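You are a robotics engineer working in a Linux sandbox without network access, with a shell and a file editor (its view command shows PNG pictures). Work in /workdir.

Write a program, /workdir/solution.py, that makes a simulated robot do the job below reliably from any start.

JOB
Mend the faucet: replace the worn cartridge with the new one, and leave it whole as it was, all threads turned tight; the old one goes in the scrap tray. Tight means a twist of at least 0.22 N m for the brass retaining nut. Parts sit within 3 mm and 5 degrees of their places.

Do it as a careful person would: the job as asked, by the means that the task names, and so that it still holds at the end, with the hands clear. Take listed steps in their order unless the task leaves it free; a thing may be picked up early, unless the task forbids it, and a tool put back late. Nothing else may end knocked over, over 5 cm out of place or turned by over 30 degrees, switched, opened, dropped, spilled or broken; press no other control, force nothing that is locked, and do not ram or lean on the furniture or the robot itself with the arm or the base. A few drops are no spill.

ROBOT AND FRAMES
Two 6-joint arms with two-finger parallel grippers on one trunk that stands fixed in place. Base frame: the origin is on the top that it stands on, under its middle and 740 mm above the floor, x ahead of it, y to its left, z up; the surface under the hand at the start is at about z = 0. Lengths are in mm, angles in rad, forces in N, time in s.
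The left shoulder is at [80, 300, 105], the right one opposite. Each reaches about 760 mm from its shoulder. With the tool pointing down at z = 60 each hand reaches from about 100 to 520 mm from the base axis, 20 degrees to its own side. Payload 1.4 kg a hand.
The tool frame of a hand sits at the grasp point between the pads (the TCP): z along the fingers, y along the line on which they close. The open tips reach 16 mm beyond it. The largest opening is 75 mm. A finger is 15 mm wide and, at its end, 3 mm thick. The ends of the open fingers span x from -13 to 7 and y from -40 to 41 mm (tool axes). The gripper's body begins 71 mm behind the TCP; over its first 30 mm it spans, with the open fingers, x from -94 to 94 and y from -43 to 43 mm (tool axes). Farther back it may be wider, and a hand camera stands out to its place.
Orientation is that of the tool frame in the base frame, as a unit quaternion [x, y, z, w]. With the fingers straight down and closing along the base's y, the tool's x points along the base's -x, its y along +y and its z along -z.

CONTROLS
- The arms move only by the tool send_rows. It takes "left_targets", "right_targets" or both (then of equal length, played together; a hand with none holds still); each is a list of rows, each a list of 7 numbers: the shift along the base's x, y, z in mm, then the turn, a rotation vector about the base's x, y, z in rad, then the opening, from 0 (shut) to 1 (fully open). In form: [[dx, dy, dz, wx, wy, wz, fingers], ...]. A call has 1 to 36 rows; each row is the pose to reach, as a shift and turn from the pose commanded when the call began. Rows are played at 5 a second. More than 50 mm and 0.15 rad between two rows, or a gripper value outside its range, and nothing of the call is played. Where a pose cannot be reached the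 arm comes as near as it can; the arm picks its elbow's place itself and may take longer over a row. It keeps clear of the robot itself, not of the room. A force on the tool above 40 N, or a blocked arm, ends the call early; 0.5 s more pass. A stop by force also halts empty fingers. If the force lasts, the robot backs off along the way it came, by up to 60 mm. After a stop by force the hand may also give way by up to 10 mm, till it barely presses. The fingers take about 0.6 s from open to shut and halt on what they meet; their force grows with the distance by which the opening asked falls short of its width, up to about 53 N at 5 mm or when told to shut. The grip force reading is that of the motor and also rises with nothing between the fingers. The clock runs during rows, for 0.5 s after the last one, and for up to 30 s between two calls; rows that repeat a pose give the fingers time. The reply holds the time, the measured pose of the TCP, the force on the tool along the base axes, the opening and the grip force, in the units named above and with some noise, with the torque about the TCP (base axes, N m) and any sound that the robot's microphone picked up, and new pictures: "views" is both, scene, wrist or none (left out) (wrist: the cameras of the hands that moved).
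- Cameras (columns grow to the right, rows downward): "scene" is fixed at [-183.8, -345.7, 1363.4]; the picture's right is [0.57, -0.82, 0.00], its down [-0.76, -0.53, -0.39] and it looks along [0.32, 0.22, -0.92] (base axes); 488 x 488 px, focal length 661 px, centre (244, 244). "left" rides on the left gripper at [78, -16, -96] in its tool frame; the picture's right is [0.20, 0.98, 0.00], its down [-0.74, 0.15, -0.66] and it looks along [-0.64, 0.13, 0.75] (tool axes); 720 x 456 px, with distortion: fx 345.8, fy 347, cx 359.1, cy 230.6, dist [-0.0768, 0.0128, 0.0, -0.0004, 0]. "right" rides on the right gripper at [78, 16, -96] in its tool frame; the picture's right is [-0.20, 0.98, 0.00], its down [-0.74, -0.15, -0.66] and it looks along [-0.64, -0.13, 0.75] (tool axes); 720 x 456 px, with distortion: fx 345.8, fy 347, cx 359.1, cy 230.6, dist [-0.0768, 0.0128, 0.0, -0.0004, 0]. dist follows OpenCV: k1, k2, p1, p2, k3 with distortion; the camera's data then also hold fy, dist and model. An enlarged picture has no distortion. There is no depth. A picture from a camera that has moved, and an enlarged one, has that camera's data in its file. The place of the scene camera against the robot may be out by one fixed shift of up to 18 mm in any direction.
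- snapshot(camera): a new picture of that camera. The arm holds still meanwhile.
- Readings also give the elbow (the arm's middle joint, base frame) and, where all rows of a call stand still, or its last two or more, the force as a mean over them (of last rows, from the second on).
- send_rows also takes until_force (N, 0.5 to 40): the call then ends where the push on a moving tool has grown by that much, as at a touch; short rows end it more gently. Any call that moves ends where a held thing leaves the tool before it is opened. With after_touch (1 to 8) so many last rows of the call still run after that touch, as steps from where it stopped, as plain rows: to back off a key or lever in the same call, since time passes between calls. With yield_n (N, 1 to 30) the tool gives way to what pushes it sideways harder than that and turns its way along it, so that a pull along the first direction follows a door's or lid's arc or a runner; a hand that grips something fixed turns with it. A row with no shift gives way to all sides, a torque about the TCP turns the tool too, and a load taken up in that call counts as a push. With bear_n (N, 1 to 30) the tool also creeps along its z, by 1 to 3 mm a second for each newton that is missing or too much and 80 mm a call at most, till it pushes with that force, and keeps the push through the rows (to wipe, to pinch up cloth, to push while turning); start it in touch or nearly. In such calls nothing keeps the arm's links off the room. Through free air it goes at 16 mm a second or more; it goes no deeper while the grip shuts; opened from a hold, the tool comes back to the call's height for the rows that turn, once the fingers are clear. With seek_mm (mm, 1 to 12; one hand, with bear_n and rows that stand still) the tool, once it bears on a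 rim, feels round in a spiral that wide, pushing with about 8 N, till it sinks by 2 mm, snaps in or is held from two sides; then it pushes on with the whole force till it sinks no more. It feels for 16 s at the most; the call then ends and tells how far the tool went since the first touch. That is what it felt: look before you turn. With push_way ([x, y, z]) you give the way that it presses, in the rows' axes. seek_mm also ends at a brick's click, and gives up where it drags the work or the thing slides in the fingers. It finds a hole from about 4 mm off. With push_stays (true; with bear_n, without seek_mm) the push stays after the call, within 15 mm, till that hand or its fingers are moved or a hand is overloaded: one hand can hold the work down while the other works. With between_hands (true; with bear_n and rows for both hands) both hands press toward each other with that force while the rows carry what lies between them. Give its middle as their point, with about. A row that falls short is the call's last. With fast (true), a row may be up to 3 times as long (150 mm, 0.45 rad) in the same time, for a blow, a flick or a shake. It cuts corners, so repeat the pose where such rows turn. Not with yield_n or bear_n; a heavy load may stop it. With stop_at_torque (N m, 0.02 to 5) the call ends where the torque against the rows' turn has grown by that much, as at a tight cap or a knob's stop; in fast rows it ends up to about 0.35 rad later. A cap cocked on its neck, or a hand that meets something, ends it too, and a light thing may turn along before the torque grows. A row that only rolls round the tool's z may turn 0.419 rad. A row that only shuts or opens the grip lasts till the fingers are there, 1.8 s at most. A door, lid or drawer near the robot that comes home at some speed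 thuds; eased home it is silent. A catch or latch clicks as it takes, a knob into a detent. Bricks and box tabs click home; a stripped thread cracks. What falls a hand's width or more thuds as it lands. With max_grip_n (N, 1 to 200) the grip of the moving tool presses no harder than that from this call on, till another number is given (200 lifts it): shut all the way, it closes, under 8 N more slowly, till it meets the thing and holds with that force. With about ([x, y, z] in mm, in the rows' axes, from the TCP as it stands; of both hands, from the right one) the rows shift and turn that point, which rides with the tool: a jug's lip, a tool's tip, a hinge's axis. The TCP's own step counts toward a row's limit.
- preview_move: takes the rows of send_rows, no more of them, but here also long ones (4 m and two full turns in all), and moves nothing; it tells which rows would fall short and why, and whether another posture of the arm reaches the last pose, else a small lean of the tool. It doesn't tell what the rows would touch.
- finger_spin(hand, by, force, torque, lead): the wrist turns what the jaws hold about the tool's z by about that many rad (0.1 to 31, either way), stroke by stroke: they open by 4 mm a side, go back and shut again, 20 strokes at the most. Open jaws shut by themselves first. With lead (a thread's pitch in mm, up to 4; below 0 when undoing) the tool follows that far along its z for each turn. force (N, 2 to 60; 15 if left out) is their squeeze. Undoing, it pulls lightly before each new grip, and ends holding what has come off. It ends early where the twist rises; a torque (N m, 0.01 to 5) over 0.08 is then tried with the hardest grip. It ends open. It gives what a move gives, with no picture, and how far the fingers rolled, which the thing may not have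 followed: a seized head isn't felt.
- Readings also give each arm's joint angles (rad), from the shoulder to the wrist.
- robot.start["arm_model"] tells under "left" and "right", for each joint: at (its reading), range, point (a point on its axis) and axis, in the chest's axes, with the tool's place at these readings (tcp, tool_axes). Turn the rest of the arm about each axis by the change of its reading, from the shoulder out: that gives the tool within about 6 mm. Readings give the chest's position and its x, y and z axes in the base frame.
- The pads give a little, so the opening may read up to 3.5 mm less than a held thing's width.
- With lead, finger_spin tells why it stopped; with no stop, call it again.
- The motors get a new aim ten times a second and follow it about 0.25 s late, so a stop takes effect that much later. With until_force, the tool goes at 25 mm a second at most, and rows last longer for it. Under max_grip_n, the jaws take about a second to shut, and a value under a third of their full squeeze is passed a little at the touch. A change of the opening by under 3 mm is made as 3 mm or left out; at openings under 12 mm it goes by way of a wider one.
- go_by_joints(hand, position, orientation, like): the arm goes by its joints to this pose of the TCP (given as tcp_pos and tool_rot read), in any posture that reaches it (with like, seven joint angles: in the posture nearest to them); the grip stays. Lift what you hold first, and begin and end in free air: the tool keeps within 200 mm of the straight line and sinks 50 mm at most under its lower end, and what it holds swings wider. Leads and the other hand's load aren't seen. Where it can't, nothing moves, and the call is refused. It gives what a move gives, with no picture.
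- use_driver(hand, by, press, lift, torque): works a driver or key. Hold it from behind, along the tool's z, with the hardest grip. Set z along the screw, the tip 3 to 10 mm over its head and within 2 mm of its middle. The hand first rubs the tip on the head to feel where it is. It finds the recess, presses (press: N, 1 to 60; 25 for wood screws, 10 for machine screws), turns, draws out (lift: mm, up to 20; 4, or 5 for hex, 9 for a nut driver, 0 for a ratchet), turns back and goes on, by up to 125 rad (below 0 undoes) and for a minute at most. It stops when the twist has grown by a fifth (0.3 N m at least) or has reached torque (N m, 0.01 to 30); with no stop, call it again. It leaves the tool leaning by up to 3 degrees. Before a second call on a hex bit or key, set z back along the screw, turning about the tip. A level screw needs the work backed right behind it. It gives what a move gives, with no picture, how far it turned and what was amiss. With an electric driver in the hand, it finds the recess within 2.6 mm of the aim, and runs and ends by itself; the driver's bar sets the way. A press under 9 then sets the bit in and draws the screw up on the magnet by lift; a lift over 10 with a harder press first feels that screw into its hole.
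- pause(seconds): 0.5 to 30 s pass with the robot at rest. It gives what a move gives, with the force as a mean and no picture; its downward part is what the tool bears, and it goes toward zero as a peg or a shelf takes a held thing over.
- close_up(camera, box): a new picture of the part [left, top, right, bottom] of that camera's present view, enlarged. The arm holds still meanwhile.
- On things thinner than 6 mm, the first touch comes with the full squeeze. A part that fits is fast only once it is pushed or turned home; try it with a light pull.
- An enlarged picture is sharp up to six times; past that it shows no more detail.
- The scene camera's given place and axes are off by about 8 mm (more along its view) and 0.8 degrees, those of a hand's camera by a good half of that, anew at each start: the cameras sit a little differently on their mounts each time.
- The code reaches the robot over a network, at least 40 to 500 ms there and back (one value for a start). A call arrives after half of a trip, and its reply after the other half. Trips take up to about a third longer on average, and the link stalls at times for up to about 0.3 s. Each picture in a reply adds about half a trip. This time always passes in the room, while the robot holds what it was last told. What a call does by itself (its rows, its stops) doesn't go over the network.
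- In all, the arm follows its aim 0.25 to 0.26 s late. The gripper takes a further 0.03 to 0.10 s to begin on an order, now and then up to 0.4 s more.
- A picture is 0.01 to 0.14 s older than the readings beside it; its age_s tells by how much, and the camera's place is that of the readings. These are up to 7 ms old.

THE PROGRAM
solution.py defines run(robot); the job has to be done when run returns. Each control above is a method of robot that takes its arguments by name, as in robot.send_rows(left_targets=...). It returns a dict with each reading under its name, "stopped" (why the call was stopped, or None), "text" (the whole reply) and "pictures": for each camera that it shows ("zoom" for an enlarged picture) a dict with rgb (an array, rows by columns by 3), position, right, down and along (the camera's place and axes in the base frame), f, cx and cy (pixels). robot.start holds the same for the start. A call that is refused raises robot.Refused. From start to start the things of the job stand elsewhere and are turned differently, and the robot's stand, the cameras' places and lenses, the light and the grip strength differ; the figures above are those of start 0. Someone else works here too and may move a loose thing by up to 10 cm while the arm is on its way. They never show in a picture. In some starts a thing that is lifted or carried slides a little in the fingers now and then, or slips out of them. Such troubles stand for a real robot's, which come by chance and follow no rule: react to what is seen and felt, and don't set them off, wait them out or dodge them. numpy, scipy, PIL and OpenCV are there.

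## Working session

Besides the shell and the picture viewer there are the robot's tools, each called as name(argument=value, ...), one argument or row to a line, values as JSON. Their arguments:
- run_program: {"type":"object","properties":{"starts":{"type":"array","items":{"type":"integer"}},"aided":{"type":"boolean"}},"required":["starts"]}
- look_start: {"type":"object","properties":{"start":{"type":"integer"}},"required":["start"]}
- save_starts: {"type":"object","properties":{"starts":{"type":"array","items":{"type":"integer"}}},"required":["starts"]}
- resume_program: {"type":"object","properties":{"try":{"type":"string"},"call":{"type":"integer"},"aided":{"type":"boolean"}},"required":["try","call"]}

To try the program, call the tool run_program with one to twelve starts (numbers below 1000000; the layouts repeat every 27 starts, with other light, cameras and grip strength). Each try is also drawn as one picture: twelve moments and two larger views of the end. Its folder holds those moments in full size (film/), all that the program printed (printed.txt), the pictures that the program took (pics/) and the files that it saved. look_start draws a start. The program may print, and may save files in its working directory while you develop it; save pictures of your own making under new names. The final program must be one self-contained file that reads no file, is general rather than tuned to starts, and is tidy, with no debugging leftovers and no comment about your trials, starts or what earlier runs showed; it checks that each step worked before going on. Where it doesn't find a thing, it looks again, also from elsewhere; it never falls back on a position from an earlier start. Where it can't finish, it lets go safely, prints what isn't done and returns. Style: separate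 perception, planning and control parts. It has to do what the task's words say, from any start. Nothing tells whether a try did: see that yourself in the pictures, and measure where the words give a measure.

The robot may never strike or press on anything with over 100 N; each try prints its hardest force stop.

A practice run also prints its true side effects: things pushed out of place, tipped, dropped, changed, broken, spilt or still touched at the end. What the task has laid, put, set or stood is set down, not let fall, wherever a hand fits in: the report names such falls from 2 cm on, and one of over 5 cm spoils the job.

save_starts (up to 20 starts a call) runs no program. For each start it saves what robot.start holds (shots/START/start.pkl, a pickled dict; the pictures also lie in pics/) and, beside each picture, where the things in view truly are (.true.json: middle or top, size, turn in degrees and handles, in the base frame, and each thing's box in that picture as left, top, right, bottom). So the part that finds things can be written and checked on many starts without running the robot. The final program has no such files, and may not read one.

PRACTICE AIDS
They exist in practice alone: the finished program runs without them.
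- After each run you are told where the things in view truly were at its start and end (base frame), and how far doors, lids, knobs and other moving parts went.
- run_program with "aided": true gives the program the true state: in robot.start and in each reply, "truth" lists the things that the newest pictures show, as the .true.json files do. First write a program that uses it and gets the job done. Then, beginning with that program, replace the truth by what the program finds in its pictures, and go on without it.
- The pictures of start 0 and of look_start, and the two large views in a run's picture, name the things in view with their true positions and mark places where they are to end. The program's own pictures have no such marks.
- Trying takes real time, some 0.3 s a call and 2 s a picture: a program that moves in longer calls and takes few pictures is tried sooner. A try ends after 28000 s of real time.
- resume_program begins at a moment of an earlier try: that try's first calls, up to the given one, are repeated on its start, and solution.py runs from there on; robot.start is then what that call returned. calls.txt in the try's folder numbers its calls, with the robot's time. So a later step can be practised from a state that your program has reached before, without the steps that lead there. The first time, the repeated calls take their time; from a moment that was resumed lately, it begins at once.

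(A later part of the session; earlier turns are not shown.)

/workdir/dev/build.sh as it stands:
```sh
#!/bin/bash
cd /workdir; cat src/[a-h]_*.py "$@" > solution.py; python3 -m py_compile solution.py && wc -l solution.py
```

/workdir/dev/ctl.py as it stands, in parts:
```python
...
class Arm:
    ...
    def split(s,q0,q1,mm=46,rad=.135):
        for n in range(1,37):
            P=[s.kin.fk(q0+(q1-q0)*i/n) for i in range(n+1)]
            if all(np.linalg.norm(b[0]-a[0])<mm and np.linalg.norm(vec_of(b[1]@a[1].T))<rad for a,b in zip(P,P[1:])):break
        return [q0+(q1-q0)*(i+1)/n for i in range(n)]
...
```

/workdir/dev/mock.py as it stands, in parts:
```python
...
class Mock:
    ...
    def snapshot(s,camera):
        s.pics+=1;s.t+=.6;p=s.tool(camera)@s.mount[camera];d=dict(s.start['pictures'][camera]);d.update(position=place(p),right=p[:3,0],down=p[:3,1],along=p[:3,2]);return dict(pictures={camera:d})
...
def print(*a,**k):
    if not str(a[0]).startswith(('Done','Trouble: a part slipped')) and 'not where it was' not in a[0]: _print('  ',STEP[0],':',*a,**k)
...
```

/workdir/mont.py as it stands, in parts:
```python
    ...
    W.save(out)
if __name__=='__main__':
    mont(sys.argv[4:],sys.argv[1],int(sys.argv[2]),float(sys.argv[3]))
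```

run_program(
  starts=[112,113,114,115,116,117,118,119,120,121,122,123],
)

```text
start 112: the program ran to its end; ended at 869 s after 516 calls; force stops 0; side effects: none; picture: runs/043_start112/film.png
truly, at the start (base frame, mm): old kitchen faucet middle [219.0, -30.0, 64.0], turned -73.0 degrees; new cartridge middle [367.0, -324.0, 18.0], turned 73.0 degrees; chrome dome middle [202.0, -111.0, 129.0], turned -73.0 degrees; faucet lever middle [170.0, -121.0, 155.0], turned -73.0 degrees; faucet scrap top [288.0, 294.0, 4.0], turned -98.0 degrees; scrap tray middle [288.0, 294.0, 15.0], turned -98.0 degrees; spare part board middle [267.0, -270.0, 8.0], turned -101.0 degrees; leaflet middle [550.0, -20.0, 133.0], turned -91.0 degrees; work light cord middle [819.0, -436.0, 52.0]
truly, at the end (base frame, mm): old kitchen faucet middle [219.0, -30.0, 64.0], turned -73.0 degrees; chrome dome middle [202.0, -111.0, 129.0], turned -73.0 degrees; faucet lever middle [170.0, -121.0, 155.0], turned -73.0 degrees; worn cartridge middle [285.0, 285.0, 42.0], turned 5.0 degrees; faucet scrap top [288.0, 294.0, 4.0], turned -98.0 degrees; scrap tray middle [288.0, 294.0, 15.0], turned -98.0 degrees; spare part board middle [267.0, -270.0, 8.0], turned -101.0 degrees
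Trouble: a part slipped from the fingers.
Trouble: a part slipped from the fingers.
Done: stand the new cartridge up.
Done: take the lever off.
Done: take the dome off.
Done: unscrew the nut.
Done: take the worn cartridge out.
Done: put the new cartridge in.
Done: screw the nut on tight.
Done: put the dome on.
Done: put the lever on.
Done: see the worn cartridge in the tray.

start 113: the program ran to its end; ended at 698 s after 450 calls; force stops 0; side effects: none; picture: runs/043_start113/film.png
truly, at the start (base frame, mm): old kitchen faucet middle [240.0, 74.0, 64.0], turned -62.0 degrees; new cartridge middle [310.0, -237.0, 38.0], turned -76.0 degrees; chrome dome middle [238.0, -9.0, 129.0], turned -62.0 degrees; faucet lever middle [209.0, -24.0, 155.0], turned -62.0 degrees; faucet scrap top [346.0, 484.0, 4.0], turned -120.0 degrees; spare part board middle [373.0, -158.0, 8.0], turned -88.0 degrees; scrap tray middle [346.0, 484.0, 15.0], turned -120.0 degrees; leaflet middle [547.0, 118.0, 133.0], turned -87.0 degrees; work light cord middle [819.0, -236.0, 52.0]
truly, at the end (base frame, mm): old kitchen faucet middle [240.0, 74.0, 64.0], turned -62.0 degrees; chrome dome middle [238.0, -9.0, 129.0], turned 154.0 degrees; faucet lever middle [208.0, -24.0, 155.0], turned -62.0 degrees; worn cartridge middle [346.0, 476.0, 42.0], turned 30.0 degrees; faucet scrap top [346.0, 484.0, 4.0], turned -120.0 degrees; scrap tray middle [346.0, 484.0, 15.0], turned -120.0 degrees; spare part board middle [373.0, -158.0, 8.0], turned -88.0 degrees; leaflet middle [547.0, 118.0, 133.0], turned -87.0 degrees
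Done: stand the new cartridge up.
Done: take the lever off.
Done: take the dome off.
Done: unscrew the nut.
Done: take the worn cartridge out.
Done: put the new cartridge in.
Done: screw the nut on tight.
Trouble: the dome is not where it was.
Done: put the dome on.
Done: put the lever on.
Done: see the worn cartridge in the tray.

start 114: the program ran to its end; ended at 779 s after 477 calls; force stops 0; side effects: none; picture: runs/043_start114/film.png
truly, at the start (base frame, mm): old kitchen faucet middle [223.0, -13.0, 64.0], turned -115.0 degrees; new cartridge middle [266.0, -473.0, 17.0], turned 12.0 degrees; chrome dome middle [156.0, -62.0, 129.0], turned -115.0 degrees; faucet lever middle [126.0, -47.0, 155.0], turned -115.0 degrees; faucet scrap top [251.0, 237.0, 4.0], turned -64.0 degrees; leaflet middle [497.0, -223.0, 133.0], turned -92.0 degrees; scrap tray middle [251.0, 237.0, 15.0], turned -64.0 degrees; spare part board middle [263.0, -369.0, 8.0], turned -78.0 degrees; work light cord middle [769.0, -486.0, 52.0]
truly, at the end (base frame, mm): old kitchen faucet middle [223.0, -13.0, 64.0], turned -115.0 degrees; chrome dome middle [156.0, -62.0, 129.0], turned -116.0 degrees; faucet lever middle [126.0, -48.0, 155.0], turned -115.0 degrees; worn cartridge middle [242.0, 233.0, 42.0], turned -35.0 degrees; faucet scrap top [251.0, 237.0, 4.0], turned -64.0 degrees; spare part board middle [263.0, -369.0, 8.0], turned -78.0 degrees; scrap tray middle [251.0, 237.0, 15.0], turned -64.0 degrees; leaflet middle [497.0, -223.0, 133.0], turned -92.0 degrees
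Done: stand the new cartridge up.
Done: take the lever off.
Done: take the dome off.
Done: unscrew the nut.
Done: take the worn cartridge out.
Done: put the new cartridge in.
Done: screw the nut on tight.
Done: put the dome on.
Done: put the lever on.
Done: see the worn cartridge in the tray.

start 115: the program ran to its end; ended at 772 s after 484 calls; force stops 0; side effects: none; picture: runs/043_start115/film.png
truly, at the start (base frame, mm): old kitchen faucet middle [251.0, -109.0, 64.0], turned -87.0 degrees; new cartridge middle [363.0, -450.0, 17.0], turned 20.0 degrees; chrome dome middle [214.0, -183.0, 129.0], turned -87.0 degrees; faucet lever middle [181.0, -184.0, 155.0], turned -87.0 degrees; faucet scrap top [287.0, 254.0, 4.0], turned -77.0 degrees; scrap tray middle [287.0, 254.0, 15.0], turned -77.0 degrees; spare part board middle [280.0, -361.0, 8.0], turned -63.0 degrees; leaflet middle [545.0, 7.0, 133.0], turned -94.0 degrees; work light cord middle [819.0, -386.0, 52.0]
truly, at the end (base frame, mm): old kitchen faucet middle [251.0, -109.0, 64.0], turned -87.0 degrees; chrome dome middle [214.0, -183.0, 129.0], turned -87.0 degrees; faucet lever middle [181.0, -184.0, 155.0], turned -87.0 degrees; worn cartridge middle [279.0, 247.0, 42.0], turned -59.0 degrees; faucet scrap top [287.0, 254.0, 4.0], turned -77.0 degrees; spare part board middle [276.0, -353.0, 8.0], turned -66.0 degrees; scrap tray middle [287.0, 254.0, 15.0], turned -77.0 degrees
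Done: stand the new cartridge up.
Done: take the lever off.
Done: take the dome off.
Done: unscrew the nut.
Done: take the worn cartridge out.
Done: put the new cartridge in.
Trouble: the nut is not where it was.
Done: screw the nut on tight.
Done: put the dome on.
Done: put the lever on.
Done: see the worn cartridge in the tray.

start 116: the program ran to its end; ended at 892 s after 493 calls; force stops 0; side effects: none; picture: runs/043_start116/film.png
truly, at the start (base frame, mm): old kitchen faucet middle [280.0, 68.0, 64.0], turned -128.0 degrees; new cartridge middle [273.0, -197.0, 38.0], turned -149.0 degrees; chrome dome middle [204.0, 36.0, 129.0], turned -128.0 degrees; faucet lever middle [178.0, 57.0, 155.0], turned -128.0 degrees; faucet scrap top [316.0, 354.0, 4.0], turned -104.0 degrees; spare part board middle [349.0, -323.0, 8.0], turned -80.0 degrees; scrap tray middle [316.0, 354.0, 15.0], turned -104.0 degrees; leaflet middle [554.0, -19.0, 133.0], turned -89.0 degrees; work light cord middle [819.0, -386.0, 52.0]
truly, at the end (base frame, mm): old kitchen faucet middle [280.0, 68.0, 64.0], turned -128.0 degrees; chrome dome middle [204.0, 36.0, 129.0], turned -125.0 degrees; faucet lever middle [177.0, 57.0, 155.0], turned -128.0 degrees; worn cartridge middle [313.0, 349.0, 42.0], turned -44.0 degrees; faucet scrap top [316.0, 354.0, 4.0], turned -104.0 degrees; scrap tray middle [316.0, 354.0, 15.0], turned -104.0 degrees; spare part board middle [349.0, -323.0, 8.0], turned -80.0 degrees
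Done: stand the new cartridge up.
Done: take the lever off.
Done: take the dome off.
Done: unscrew the nut.
Done: take the worn cartridge out.
Done: put the new cartridge in.
Done: screw the nut on tight.
Done: put the dome on.
Done: put the lever on.
Done: see the worn cartridge in the tray.

start 117: the program ran to its end; ended at 932 s after 496 calls; force stops 0; side effects: none; picture: runs/043_start117/film.png
truly, at the start (base frame, mm): old kitchen faucet middle [261.0, -147.0, 64.0], turned -108.0 degrees; new cartridge middle [440.0, -350.0, 17.0], turned 98.0 degrees; chrome dome middle [201.0, -204.0, 129.0], turned -108.0 degrees; faucet lever middle [169.0, -194.0, 155.0], turned -108.0 degrees; faucet scrap top [262.0, 251.0, 4.0], turned -73.0 degrees; spare part board middle [339.0, -394.0, 8.0], turned -80.0 degrees; scrap tray middle [262.0, 251.0, 15.0], turned -73.0 degrees; leaflet middle [544.0, -9.0, 133.0], turned -87.0 degrees; work light cord middle [819.0, -436.0, 52.0]
truly, at the end (base frame, mm): old kitchen faucet middle [261.0, -147.0, 64.0], turned -108.0 degrees; chrome dome middle [201.0, -204.0, 129.0], turned -108.0 degrees; faucet lever middle [169.0, -194.0, 155.0], turned -108.0 degrees; worn cartridge middle [268.0, 243.0, 42.0], turned 29.0 degrees; faucet scrap top [262.0, 251.0, 4.0], turned -73.0 degrees; spare part board middle [339.0, -394.0, 8.0], turned -80.0 degrees; scrap tray middle [262.0, 251.0, 15.0], turned -73.0 degrees
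Done: stand the new cartridge up.
Done: take the lever off.
Done: take the dome off.
Done: unscrew the nut.
Done: take the worn cartridge out.
Trouble: a part slipped from the fingers.
Done: put the new cartridge in.
Done: screw the nut on tight.
Done: put the dome on.
Done: put the lever on.
Done: see the worn cartridge in the tray.

start 118: the program ran to its end; ended at 817 s after 516 calls; force stops 0; side effects: none; picture: runs/043_start118/film.png
truly, at the start (base frame, mm): old kitchen faucet middle [279.0, -68.0, 64.0], turned -46.0 degrees; new cartridge middle [365.0, -317.0, 17.0], turned -78.0 degrees; chrome dome middle [300.0, -148.0, 129.0], turned -46.0 degrees; faucet lever middle [276.0, -171.0, 155.0], turned -46.0 degrees; faucet scrap top [340.0, 228.0, 4.0], turned -105.0 degrees; scrap tray middle [340.0, 228.0, 15.0], turned -105.0 degrees; spare part board middle [260.0, -312.0, 8.0], turned -88.0 degrees; leaflet middle [547.0, 48.0, 133.0], turned -92.0 degrees; work light cord middle [819.0, -386.0, 52.0]
truly, at the end (base frame, mm): old kitchen faucet middle [279.0, -68.0, 64.0], turned -46.0 degrees; chrome dome middle [300.0, -148.0, 129.0], turned -46.0 degrees; faucet lever middle [276.0, -171.0, 155.0], turned -46.0 degrees; worn cartridge middle [340.0, 217.0, 42.0], turned 2.0 degrees; faucet scrap top [340.0, 228.0, 4.0], turned -105.0 degrees; spare part board middle [260.0, -312.0, 8.0], turned -88.0 degrees; scrap tray middle [340.0, 228.0, 15.0], turned -105.0 degrees
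Trouble: the new cartridge is not where it was.
Trouble: a part slipped from the fingers.
Done: stand the new cartridge up.
Done: take the lever off.
Done: take the dome off.
Done: unscrew the nut.
Done: take the worn cartridge out.
Done: put the new cartridge in.
Done: screw the nut on tight.
Done: put the dome on.
Done: put the lever on.
Done: see the worn cartridge in the tray.

start 119: the program ran to its end; ended at 873 s after 506 calls; force stops 0; side effects: none; picture: runs/043_start119/film.png
truly, at the start (base frame, mm): old kitchen faucet middle [265.0, 19.0, 64.0], turned -71.0 degrees; new cartridge middle [421.0, -185.0, 18.0], turned -56.0 degrees; chrome dome middle [251.0, -63.0, 129.0], turned -71.0 degrees; faucet lever middle [220.0, -74.0, 155.0], turned -71.0 degrees; faucet scrap top [333.0, 438.0, 4.0], turned -58.0 degrees; spare part board middle [327.0, -225.0, 8.0], turned -84.0 degrees; scrap tray middle [333.0, 438.0, 15.0], turned -58.0 degrees; leaflet middle [554.0, 164.0, 133.0], turned -89.0 degrees; work light cord middle [819.0, -286.0, 52.0]
truly, at the end (base frame, mm): old kitchen faucet middle [265.0, 19.0, 64.0], turned -71.0 degrees; chrome dome middle [251.0, -63.0, 129.0], turned -115.0 degrees; faucet lever middle [220.0, -74.0, 155.0], turned -71.0 degrees; worn cartridge middle [331.0, 429.0, 42.0], turned 14.0 degrees; faucet scrap top [333.0, 438.0, 4.0], turned -58.0 degrees; scrap tray middle [333.0, 438.0, 15.0], turned -58.0 degrees; spare part board middle [327.0, -225.0, 8.0], turned -84.0 degrees; leaflet middle [554.0, 164.0, 133.0], turned -89.0 degrees
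Done: stand the new cartridge up.
Done: take the lever off.
Done: take the dome off.
Done: unscrew the nut.
Done: take the worn cartridge out.
Done: put the new cartridge in.
Done: screw the nut on tight.
Trouble: the dome is not where it was.
Trouble: a pose is out of reach.
Done: put the dome on.
Done: put the lever on.
Done: see the worn cartridge in the tray.

start 120: the program ran to its end; ended at 710 s after 437 calls; force stops 0; side effects: none; picture: runs/043_start120/film.png
truly, at the start (base frame, mm): old kitchen faucet middle [245.0, 38.0, 64.0], turned -72.0 degrees; new cartridge middle [385.0, -207.0, 38.0], turned 110.0 degrees; chrome dome middle [229.0, -44.0, 129.0], turned -72.0 degrees; faucet lever middle [198.0, -54.0, 155.0], turned -72.0 degrees; faucet scrap top [277.0, 324.0, 4.0], turned -81.0 degrees; scrap tray middle [277.0, 324.0, 15.0], turned -81.0 degrees; spare part board middle [282.0, -188.0, 8.0], turned -112.0 degrees; leaflet middle [552.0, 70.0, 133.0], turned -89.0 degrees; work light cord middle [819.0, -336.0, 52.0]
truly, at the end (base frame, mm): old kitchen faucet middle [245.0, 38.0, 64.0], turned -72.0 degrees; chrome dome middle [229.0, -44.0, 129.0], turned -73.0 degrees; faucet lever middle [197.0, -54.0, 155.0], turned -72.0 degrees; worn cartridge middle [275.0, 314.0, 42.0], turned -6.0 degrees; faucet scrap top [277.0, 324.0, 4.0], turned -81.0 degrees; scrap tray middle [277.0, 324.0, 15.0], turned -81.0 degrees; spare part board middle [282.0, -188.0, 8.0], turned -112.0 degrees
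Done: stand the new cartridge up.
Done: take the lever off.
Done: take the dome off.
Done: unscrew the nut.
Done: take the worn cartridge out.
Done: put the new cartridge in.
Done: screw the nut on tight.
Done: put the dome on.
Done: put the lever on.
Done: see the worn cartridge in the tray.

start 121: the program ran to its end; ended at 882 s after 469 calls; force stops 0; side effects: none; picture: runs/043_start121/film.png
truly, at the start (base frame, mm): old kitchen faucet middle [230.0, -99.0, 64.0], turned -105.0 degrees; new cartridge middle [334.0, -361.0, 38.0], turned -154.0 degrees; chrome dome middle [172.0, -158.0, 129.0], turned -105.0 degrees; faucet lever middle [140.0, -150.0, 155.0], turned -105.0 degrees; faucet scrap top [372.0, 187.0, 4.0], turned -103.0 degrees; scrap tray middle [372.0, 187.0, 15.0], turned -103.0 degrees; leaflet middle [545.0, -157.0, 133.0], turned -90.0 degrees; spare part board middle [325.0, -475.0, 8.0], turned -56.0 degrees
truly, at the end (base frame, mm): old kitchen faucet middle [230.0, -99.0, 64.0], turned -105.0 degrees; chrome dome middle [172.0, -158.0, 129.0], turned -102.0 degrees; faucet lever middle [140.0, -149.0, 155.0], turned -106.0 degrees; worn cartridge middle [363.0, 180.0, 42.0], turned -57.0 degrees; faucet scrap top [372.0, 187.0, 4.0], turned -103.0 degrees; spare part board middle [325.0, -475.0, 8.0], turned -56.0 degrees; scrap tray middle [372.0, 187.0, 15.0], turned -103.0 degrees; leaflet middle [545.0, -157.0, 133.0], turned -90.0 degrees
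Done: stand the new cartridge up.
Done: take the lever off.
Done: take the dome off.
Done: unscrew the nut.
Done: take the worn cartridge out.
Trouble: a part slipped from the fingers.
Done: put the new cartridge in.
Done: screw the nut on tight.
Done: put the dome on.
Done: put the lever on.
Done: see the worn cartridge in the tray.

start 122: the program ran to its end; ended at 754 s after 492 calls; force stops 0; side effects: none; picture: runs/043_start122/film.png
truly, at the start (base frame, mm): old kitchen faucet middle [262.0, 90.0, 64.0], turned -77.0 degrees; new cartridge middle [323.0, -329.0, 17.0], turned -169.0 degrees; chrome dome middle [239.0, 11.0, 129.0], turned -77.0 degrees; faucet lever middle [206.0, 4.0, 155.0], turned -77.0 degrees; faucet scrap top [349.0, 313.0, 4.0], turned -95.0 degrees; scrap tray middle [349.0, 313.0, 15.0], turned -95.0 degrees; spare part board middle [293.0, -214.0, 8.0], turned -98.0 degrees; leaflet middle [544.0, 69.0, 133.0], turned -91.0 degrees; work light cord middle [819.0, -336.0, 52.0]
truly, at the end (base frame, mm): old kitchen faucet middle [262.0, 90.0, 64.0], turned -77.0 degrees; chrome dome middle [239.0, 11.0, 129.0], turned -74.0 degrees; faucet lever middle [206.0, 4.0, 155.0], turned -78.0 degrees; worn cartridge middle [347.0, 306.0, 42.0], turned -5.0 degrees; faucet scrap top [349.0, 313.0, 4.0], turned -95.0 degrees; scrap tray middle [349.0, 313.0, 15.0], turned -95.0 degrees; spare part board middle [293.0, -214.0, 8.0], turned -98.0 degrees
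Done: stand the new cartridge up.
Done: take the lever off.
Done: take the dome off.
Done: unscrew the nut.
Done: take the worn cartridge out.
Done: put the new cartridge in.
Done: screw the nut on tight.
Done: put the dome on.
Done: put the lever on.
Done: see the worn cartridge in the tray.

start 123: the program ran to its end; ended at 1112 s after 669 calls; force stops 0; side effects: none; picture: runs/043_start123/film.png
truly, at the start (base frame, mm): old kitchen faucet middle [254.0, 35.0, 64.0], turned -67.0 degrees; new cartridge middle [254.0, -331.0, 17.0], turned -104.0 degrees; chrome dome middle [245.0, -48.0, 129.0], turned -67.0 degrees; faucet lever middle [215.0, -61.0, 155.0], turned -67.0 degrees; faucet scrap top [292.0, 292.0, 4.0], turned -115.0 degrees; scrap tray middle [292.0, 292.0, 15.0], turned -115.0 degrees; spare part board middle [292.0, -224.0, 8.0], turned -117.0 degrees; leaflet middle [540.0, 138.0, 133.0], turned -92.0 degrees; work light cord middle [819.0, -286.0, 52.0]
truly, at the end (base frame, mm): old kitchen faucet middle [254.0, 35.0, 64.0], turned -67.0 degrees; worn cartridge middle [292.0, 284.0, 42.0], turned -9.0 degrees; faucet scrap top [292.0, 292.0, 4.0], turned -115.0 degrees; scrap tray middle [292.0, 292.0, 15.0], turned -115.0 degrees; spare part board middle [292.0, -224.0, 8.0], turned -117.0 degrees; leaflet middle [540.0, 138.0, 133.0], turned -92.0 degrees
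Done: stand the new cartridge up.
Done: take the lever off.
Done: take the dome off.
Done: unscrew the nut.
Done: take the worn cartridge out.
Trouble: the new cartridge is not to be seen on the faucet.
Done: put the new cartridge in.
Trouble: the nut does not go onto the faucet.
Trouble: the new cartridge is not down in its seat.
Done: screw the nut on tight.
Done: put the dome on.
Done: put the lever on.
Done: see the worn cartridge in the tray.
```

View /workdir/runs/043_start123/film.png

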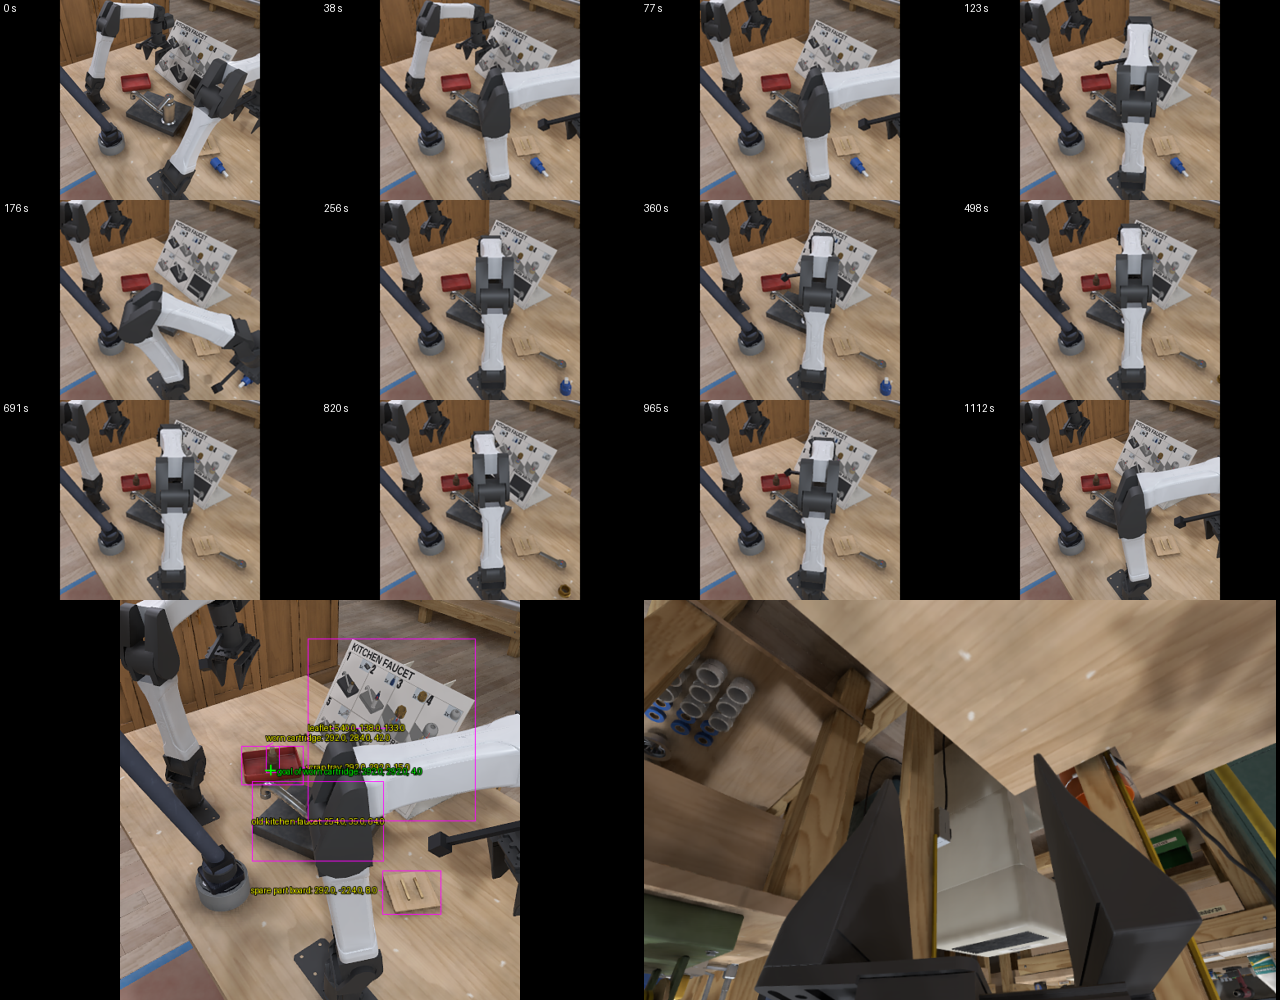

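```bash
cd /workdir && ls runs/043_start123 runs/043_start123/film && ls runs/043_start123/pics | wc -l && ls runs/043_start123/pics | grep png | tail -12 && cat runs/043_start123/printed.txt && cmp solution.py bak/solution_043.py && tail -25 runs/043_start123/calls.txt | cut -c1-220
```

```text
runs/043_start123:
calls.txt
film
film.png
pics
printed.txt
solution.py

runs/043_start123/film:
00_0s.png
01_38s.png
02_77s.png
03_123s.png
04_176s.png
05_256s.png
06_360s.png
07_498s.png
08_691s.png
09_820s.png
10_965s.png
11_1112s.png
506
698_zoom.png
700_right.png
701_zoom.png
703_right.png
704_zoom.png
706_right.png
707_zoom.png
716_right.png
717_zoom.png
722_left.png
723_left.png
724_zoom.png
Done: stand the new cartridge up.
Done: take the lever off.
Done: take the dome off.
Done: unscrew the nut.
Done: take the worn cartridge out.
Trouble: the new cartridge is not to be seen on the faucet.
Done: put the new cartridge in.
Trouble: the nut does not go onto the faucet.
Trouble: the new cartridge is not down in its seat.
Done: screw the nut on tight.
Done: put the dome on.
Done: put the lever on.
Done: see the worn cartridge in the tray.
645 1077.1 s close_up
646 1080.9 s send_rows
647 1081.1 s snapshot
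648 1081.4 s close_up
649 1085.2 s send_rows
650 1085.4 s snapshot
651 1085.8 s close_up
652 1088.2 s send_rows
653 1090.1 s send_rows
654 1091.6 s send_rows
655 1093.2 s send_rows
656 1094.7 s send_rows
657 1095.8 s send_rows
658 1097.0 s send_rows
659 1098.5 s send_rows
660 1098.7 s snapshot
661 1099.0 s close_up
662 1102.8 s send_rows
663 1104.2 s send_rows
664 1105.1 s go_by_joints
665 1108.0 s send_rows
666 1108.3 s snapshot
667 1108.7 s snapshot
668 1109.0 s close_up
669 1112.3 s send_rows
```

```bash
cd /workdir && ls runs/043_start123/pics | grep png | tr '\n' ' ' | cut -c1-5000; cat > /tmp/m.py <<'E'
import sys,glob,cv2,numpy as np
def mont(paths,out,cols=6,size=210):
    ims=[]
    for p in paths:
        im=cv2.imread(p);k=size/max(im.shape[:2]);im=cv2.resize(im,None,fx=k,fy=k,interpolation=cv2.INTER_AREA)
        im=(255*(im/255.)**.8).astype(np.uint8)
        im=cv2.copyMakeBorder(im,0,size-im.shape[0],0,size-im.shape[1],0)
        cv2.putText(im,p.split('start')[-1].replace('/pics/',' ').split('_')[0],(3,14),0,.5,(0,255,255),1);ims.append(im)
    ims+=[ims[0]*0]*(-len(ims)%cols)
    cv2.imwrite(out,np.vstack([np.hstack(ims[i:i+cols]) for i in range(0,len(ims),cols)]))
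if __name__=='__main__':
    run,a,b=sys.argv[1],int(sys.argv[2]),int(sys.argv[3])
    P=[p for p in sorted(glob.glob(f'/workdir/runs/{run}/pics/*_zoom.png')) if a<=int(p.split('/')[-1].split('_')[0])<=b]
    mont(P,sys.argv[4],*map(int,sys.argv[5:]))
E
python3 /tmp/m.py 043_start123 290 730 /workdir/v.png 10 150
```

```text
000_left.png 000_right.png 000_scene.png 006_right.png 009_right.png 011_right.png 013_right.png 016_right.png 018_right.png 020_right.png 023_right.png 025_right.png 028_right.png 036_left.png 039_left.png 041_left.png 043_left.png 046_left.png 048_left.png 050_left.png 053_left.png 055_left.png 058_left.png 065_left.png 068_left.png 071_left.png 077_right.png 080_right.png 083_right.png 085_right.png 090_right.png 091_zoom.png 094_right.png 095_zoom.png 098_right.png 099_zoom.png 102_right.png 103_zoom.png 109_right.png 110_zoom.png 118_right.png 119_zoom.png 123_right.png 124_zoom.png 126_right.png 127_zoom.png 132_right.png 133_zoom.png 140_right.png 141_zoom.png 146_right.png 147_zoom.png 149_right.png 150_zoom.png 156_right.png 157_zoom.png 164_right.png 165_zoom.png 169_right.png 170_zoom.png 172_right.png 173_zoom.png 179_right.png 180_zoom.png 188_right.png 189_zoom.png 191_right.png 192_zoom.png 194_right.png 195_zoom.png 245_right.png 246_zoom.png 253_right.png 254_zoom.png 261_left.png 262_zoom.png 264_left.png 265_zoom.png 269_left.png 271_left.png 272_zoom.png 280_left.png 281_zoom.png 287_right.png 288_zoom.png 290_right.png 291_zoom.png 296_right.png 297_zoom.png 299_right.png 300_zoom.png 302_right.png 303_zoom.png 305_right.png 306_zoom.png 311_right.png 312_zoom.png 314_right.png 315_zoom.png 320_right.png 321_zoom.png 333_right.png 334_zoom.png 337_right.png 338_zoom.png 340_right.png 341_zoom.png 345_right.png 346_zoom.png 348_right.png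 349_zoom.png 352_right.png 353_zoom.png 355_right.png 356_zoom.png 361_right.png 362_zoom.png 374_right.png 375_zoom.png 377_right.png 378_zoom.png 380_right.png 381_zoom.png 384_right.png 385_zoom.png 387_right.png 388_zoom.png 395_right.png 396_zoom.png 398_right.png 399_zoom.png 401_right.png 402_zoom.png 405_right.png 406_zoom.png 408_right.png 409_zoom.png 411_right.png 412_zoom.png 415_right.png 416_zoom.png 419_right.png 420_zoom.png 422_right.png 423_zoom.png 426_right.png 427_zoom.png 429_right.png 430_zoom.png 432_right.png 433_zoom.png 435_right.png 436_zoom.png 438_right.png 439_zoom.png 442_right.png 443_zoom.png 446_right.png 447_zoom.png 449_right.png 450_zoom.png 452_right.png 453_zoom.png 455_right.png 456_zoom.png 459_right.png 460_zoom.png 462_right.png 463_zoom.png 465_right.png 466_zoom.png 468_right.png 469_zoom.png 471_right.png 473_zoom.png 477_right.png 478_zoom.png 485_right.png 486_zoom.png 488_right.png 492_right.png 493_zoom.png 495_right.png 496_zoom.png 499_right.png 500_zoom.png 502_right.png 503_zoom.png 508_right.png 509_zoom.png 525_right.png 526_zoom.png 529_right.png 530_zoom.png 532_right.png 533_zoom.png 535_right.png 536_zoom.png 538_right.png 539_zoom.png 545_right.png 546_zoom.png 553_right.png 554_zoom.png 566_right.png 567_zoom.png 569_right.png 570_zoom.png 572_right.png 573_zoom.png 576_right.png 577_zoom.png 579_right.png 580_zoom.png 586_right.png 587_zoom.png 589_right.png 590_zoom.png 595_right.png 596_zoom.png 598_right.png 599_zoom.png 653_right.png 654_zoom.png 660_right.png 661_zoom.png 663_right.png 664_zoom.png 669_right.png 670_zoom.png 672_right.png 673_zoom.png 681_right.png 682_zoom.png 685_right.png 686_zoom.png 688_right.png 689_zoom.png 693_right.png 694_zoom.png 697_right.png 698_zoom.png 700_right.png 701_zoom.png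 703_right.png 704_zoom.png 706_right.png 707_zoom.png 716_right.png 717_zoom.png 722_left.png 723_left.png 724_zoom.png 
```

View /workdir/v.png

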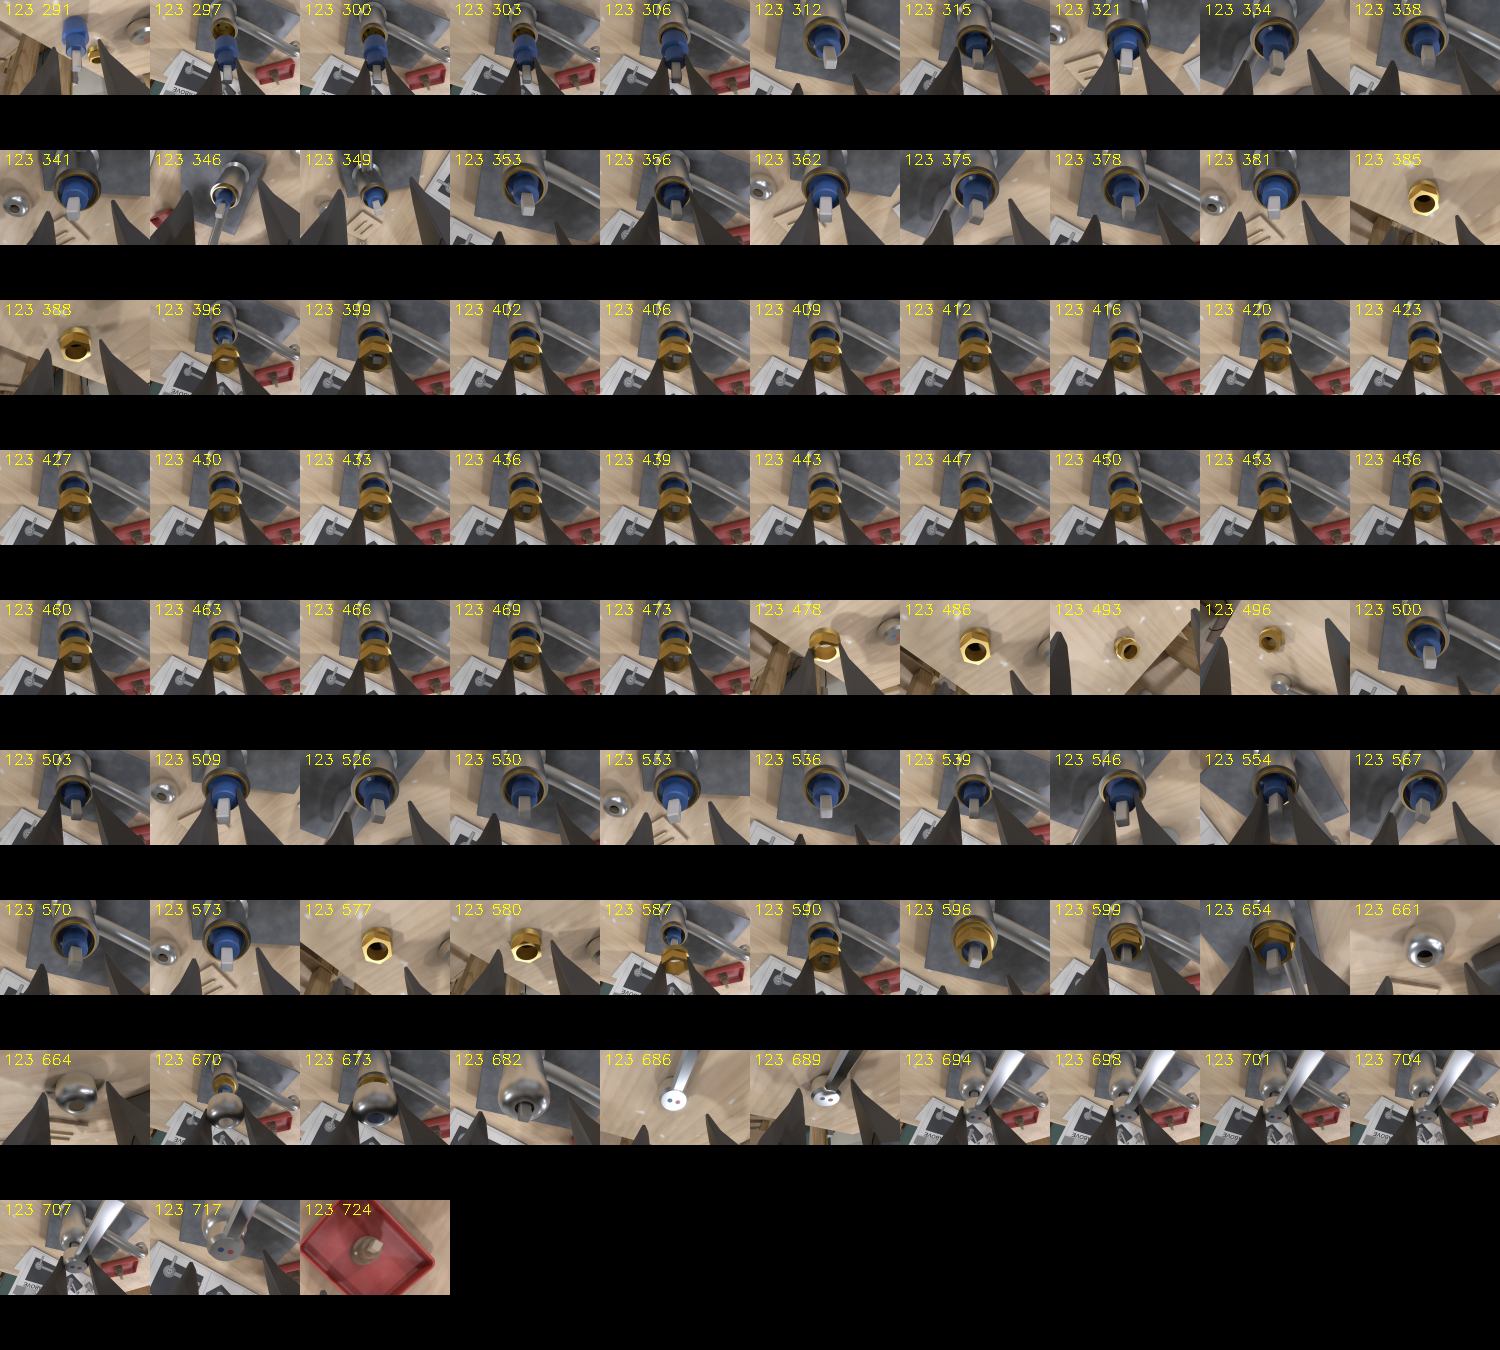

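```bash
cd /workdir && cat > /tmp/m2.py <<'E'
import sys,glob;sys.path.insert(0,'/tmp')
from m import *
runs=sorted(glob.glob('/workdir/runs/043_start*'));P=[]
for r in runs:
    Z=sorted(glob.glob(r+'/pics/*_zoom.png'));n=[int(p.split('/')[-1].split('_')[0]) for p in Z]
    gaps=[i for i in range(1,len(n)) if n[i]-n[i-1]>35]
    P+=[Z[gaps[-1]],Z[-2],Z[-1]]
mont(P,'/workdir/v.png',6,260)
im=cv2.imread('/workdir/v.png');rows=[im[i*260:i*260+170] for i in range(6)];cv2.imwrite('/workdir/v.png',np.vstack(rows))
E
python3 /tmp/m2.py
```

```text
(no output)
```

View /workdir/v.png

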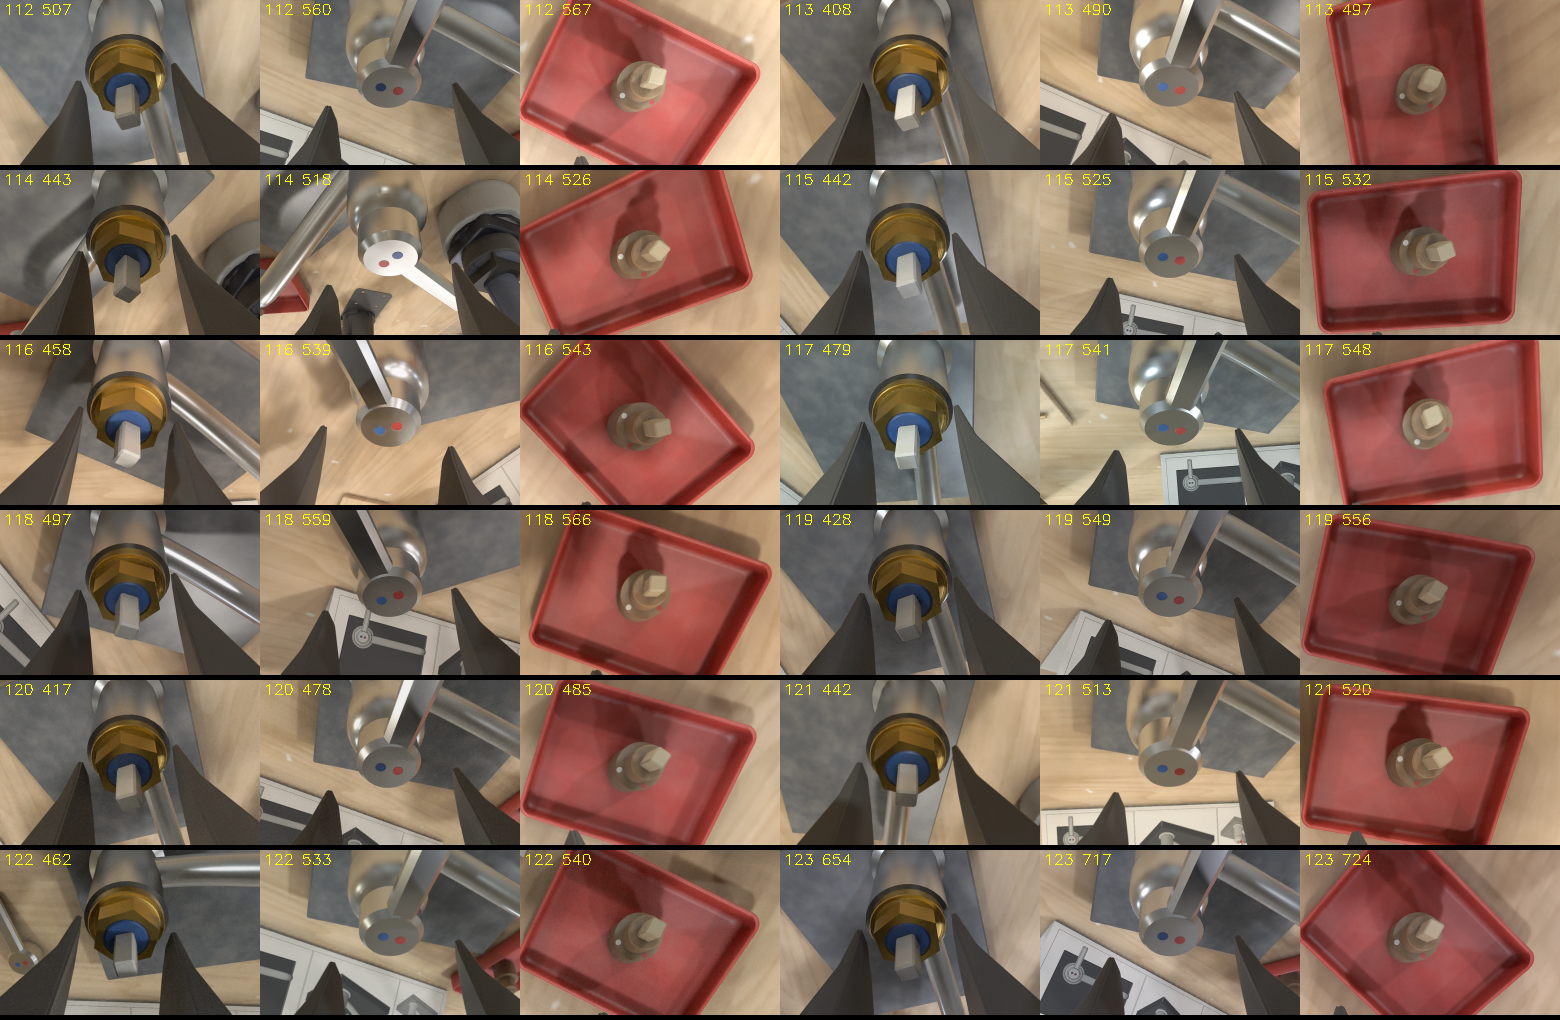

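```bash
cd /workdir && cmp solution.py bak/solution_043.py && cat > solution.py <<'E'
def run(robot):
    for t in robot.snapshot(camera="right")["truth"]:
        print(t["name"], t.get("centre"), t.get("yaw"), t.get("tilt"), t.get("foot_top_z"))
E
```

```text
(no output)
```

resume_program(
  try="043_start123",
  call=661,
  aided=true,
)

```text
start 123: the program ran to its end; ended at 1100 s after 1 calls; force stops 0; side effects: none; picture: runs/044_start123/film.png
truly, at the start (base frame, mm): old kitchen faucet middle [254.0, 35.0, 64.0], turned -67.0 degrees; new cartridge middle [254.0, -331.0, 17.0], turned -104.0 degrees; chrome dome middle [245.0, -48.0, 129.0], turned -67.0 degrees; faucet lever middle [215.0, -61.0, 155.0], turned -67.0 degrees; faucet scrap top [292.0, 292.0, 4.0], turned -115.0 degrees; scrap tray middle [292.0, 292.0, 15.0], turned -115.0 degrees; spare part board middle [292.0, -224.0, 8.0], turned -117.0 degrees; leaflet middle [540.0, 138.0, 133.0], turned -92.0 degrees; work light cord middle [819.0, -286.0, 52.0]
truly, at the end (base frame, mm): old kitchen faucet middle [254.0, 35.0, 64.0], turned -67.0 degrees; chrome dome middle [245.0, -48.0, 129.0], turned -67.0 degrees; faucet lever middle [215.0, -61.0, 155.0], turned -67.0 degrees; worn cartridge middle [292.0, 284.0, 42.0], turned -9.0 degrees; faucet scrap top [292.0, 292.0, 4.0], turned -115.0 degrees; scrap tray middle [292.0, 292.0, 15.0], turned -115.0 degrees; spare part board middle [292.0, -224.0, 8.0], turned -117.0 degrees; leaflet middle [540.0, 138.0, 133.0], turned -92.0 degrees
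old kitchen faucet [254.0, 35.0, 64.0] -67.0 0 [0.0, 127.0]
new cartridge [245.0, -48.0, 117.0] -65.0 0 [77.0, 156.0]
chrome dome [245.0, -48.0, 129.0] -67.0 0 [115.0, 143.0]
faucet lever [215.0, -61.0, 155.0] -67.0 0 [143.0, 167.0]
worn cartridge [292.0, 284.0, 42.0] -9.0 10 [0.0, 84.0]
faucet scrap None -115.0 None None
scrap tray [292.0, 292.0, 15.0] -115.0 0 [0.0, 30.0]
spare part board [292.0, -224.0, 8.0] -117.0 0 [0.0, 15.0]
leaflet [540.0, 138.0, 133.0] -92.0 0 [0.0, 265.0]
```

```bash
cd /workdir && bash dev/build.sh && cmp solution.py bak/solution_043.py && echo restored
```

```text
2220 solution.py
restored
```

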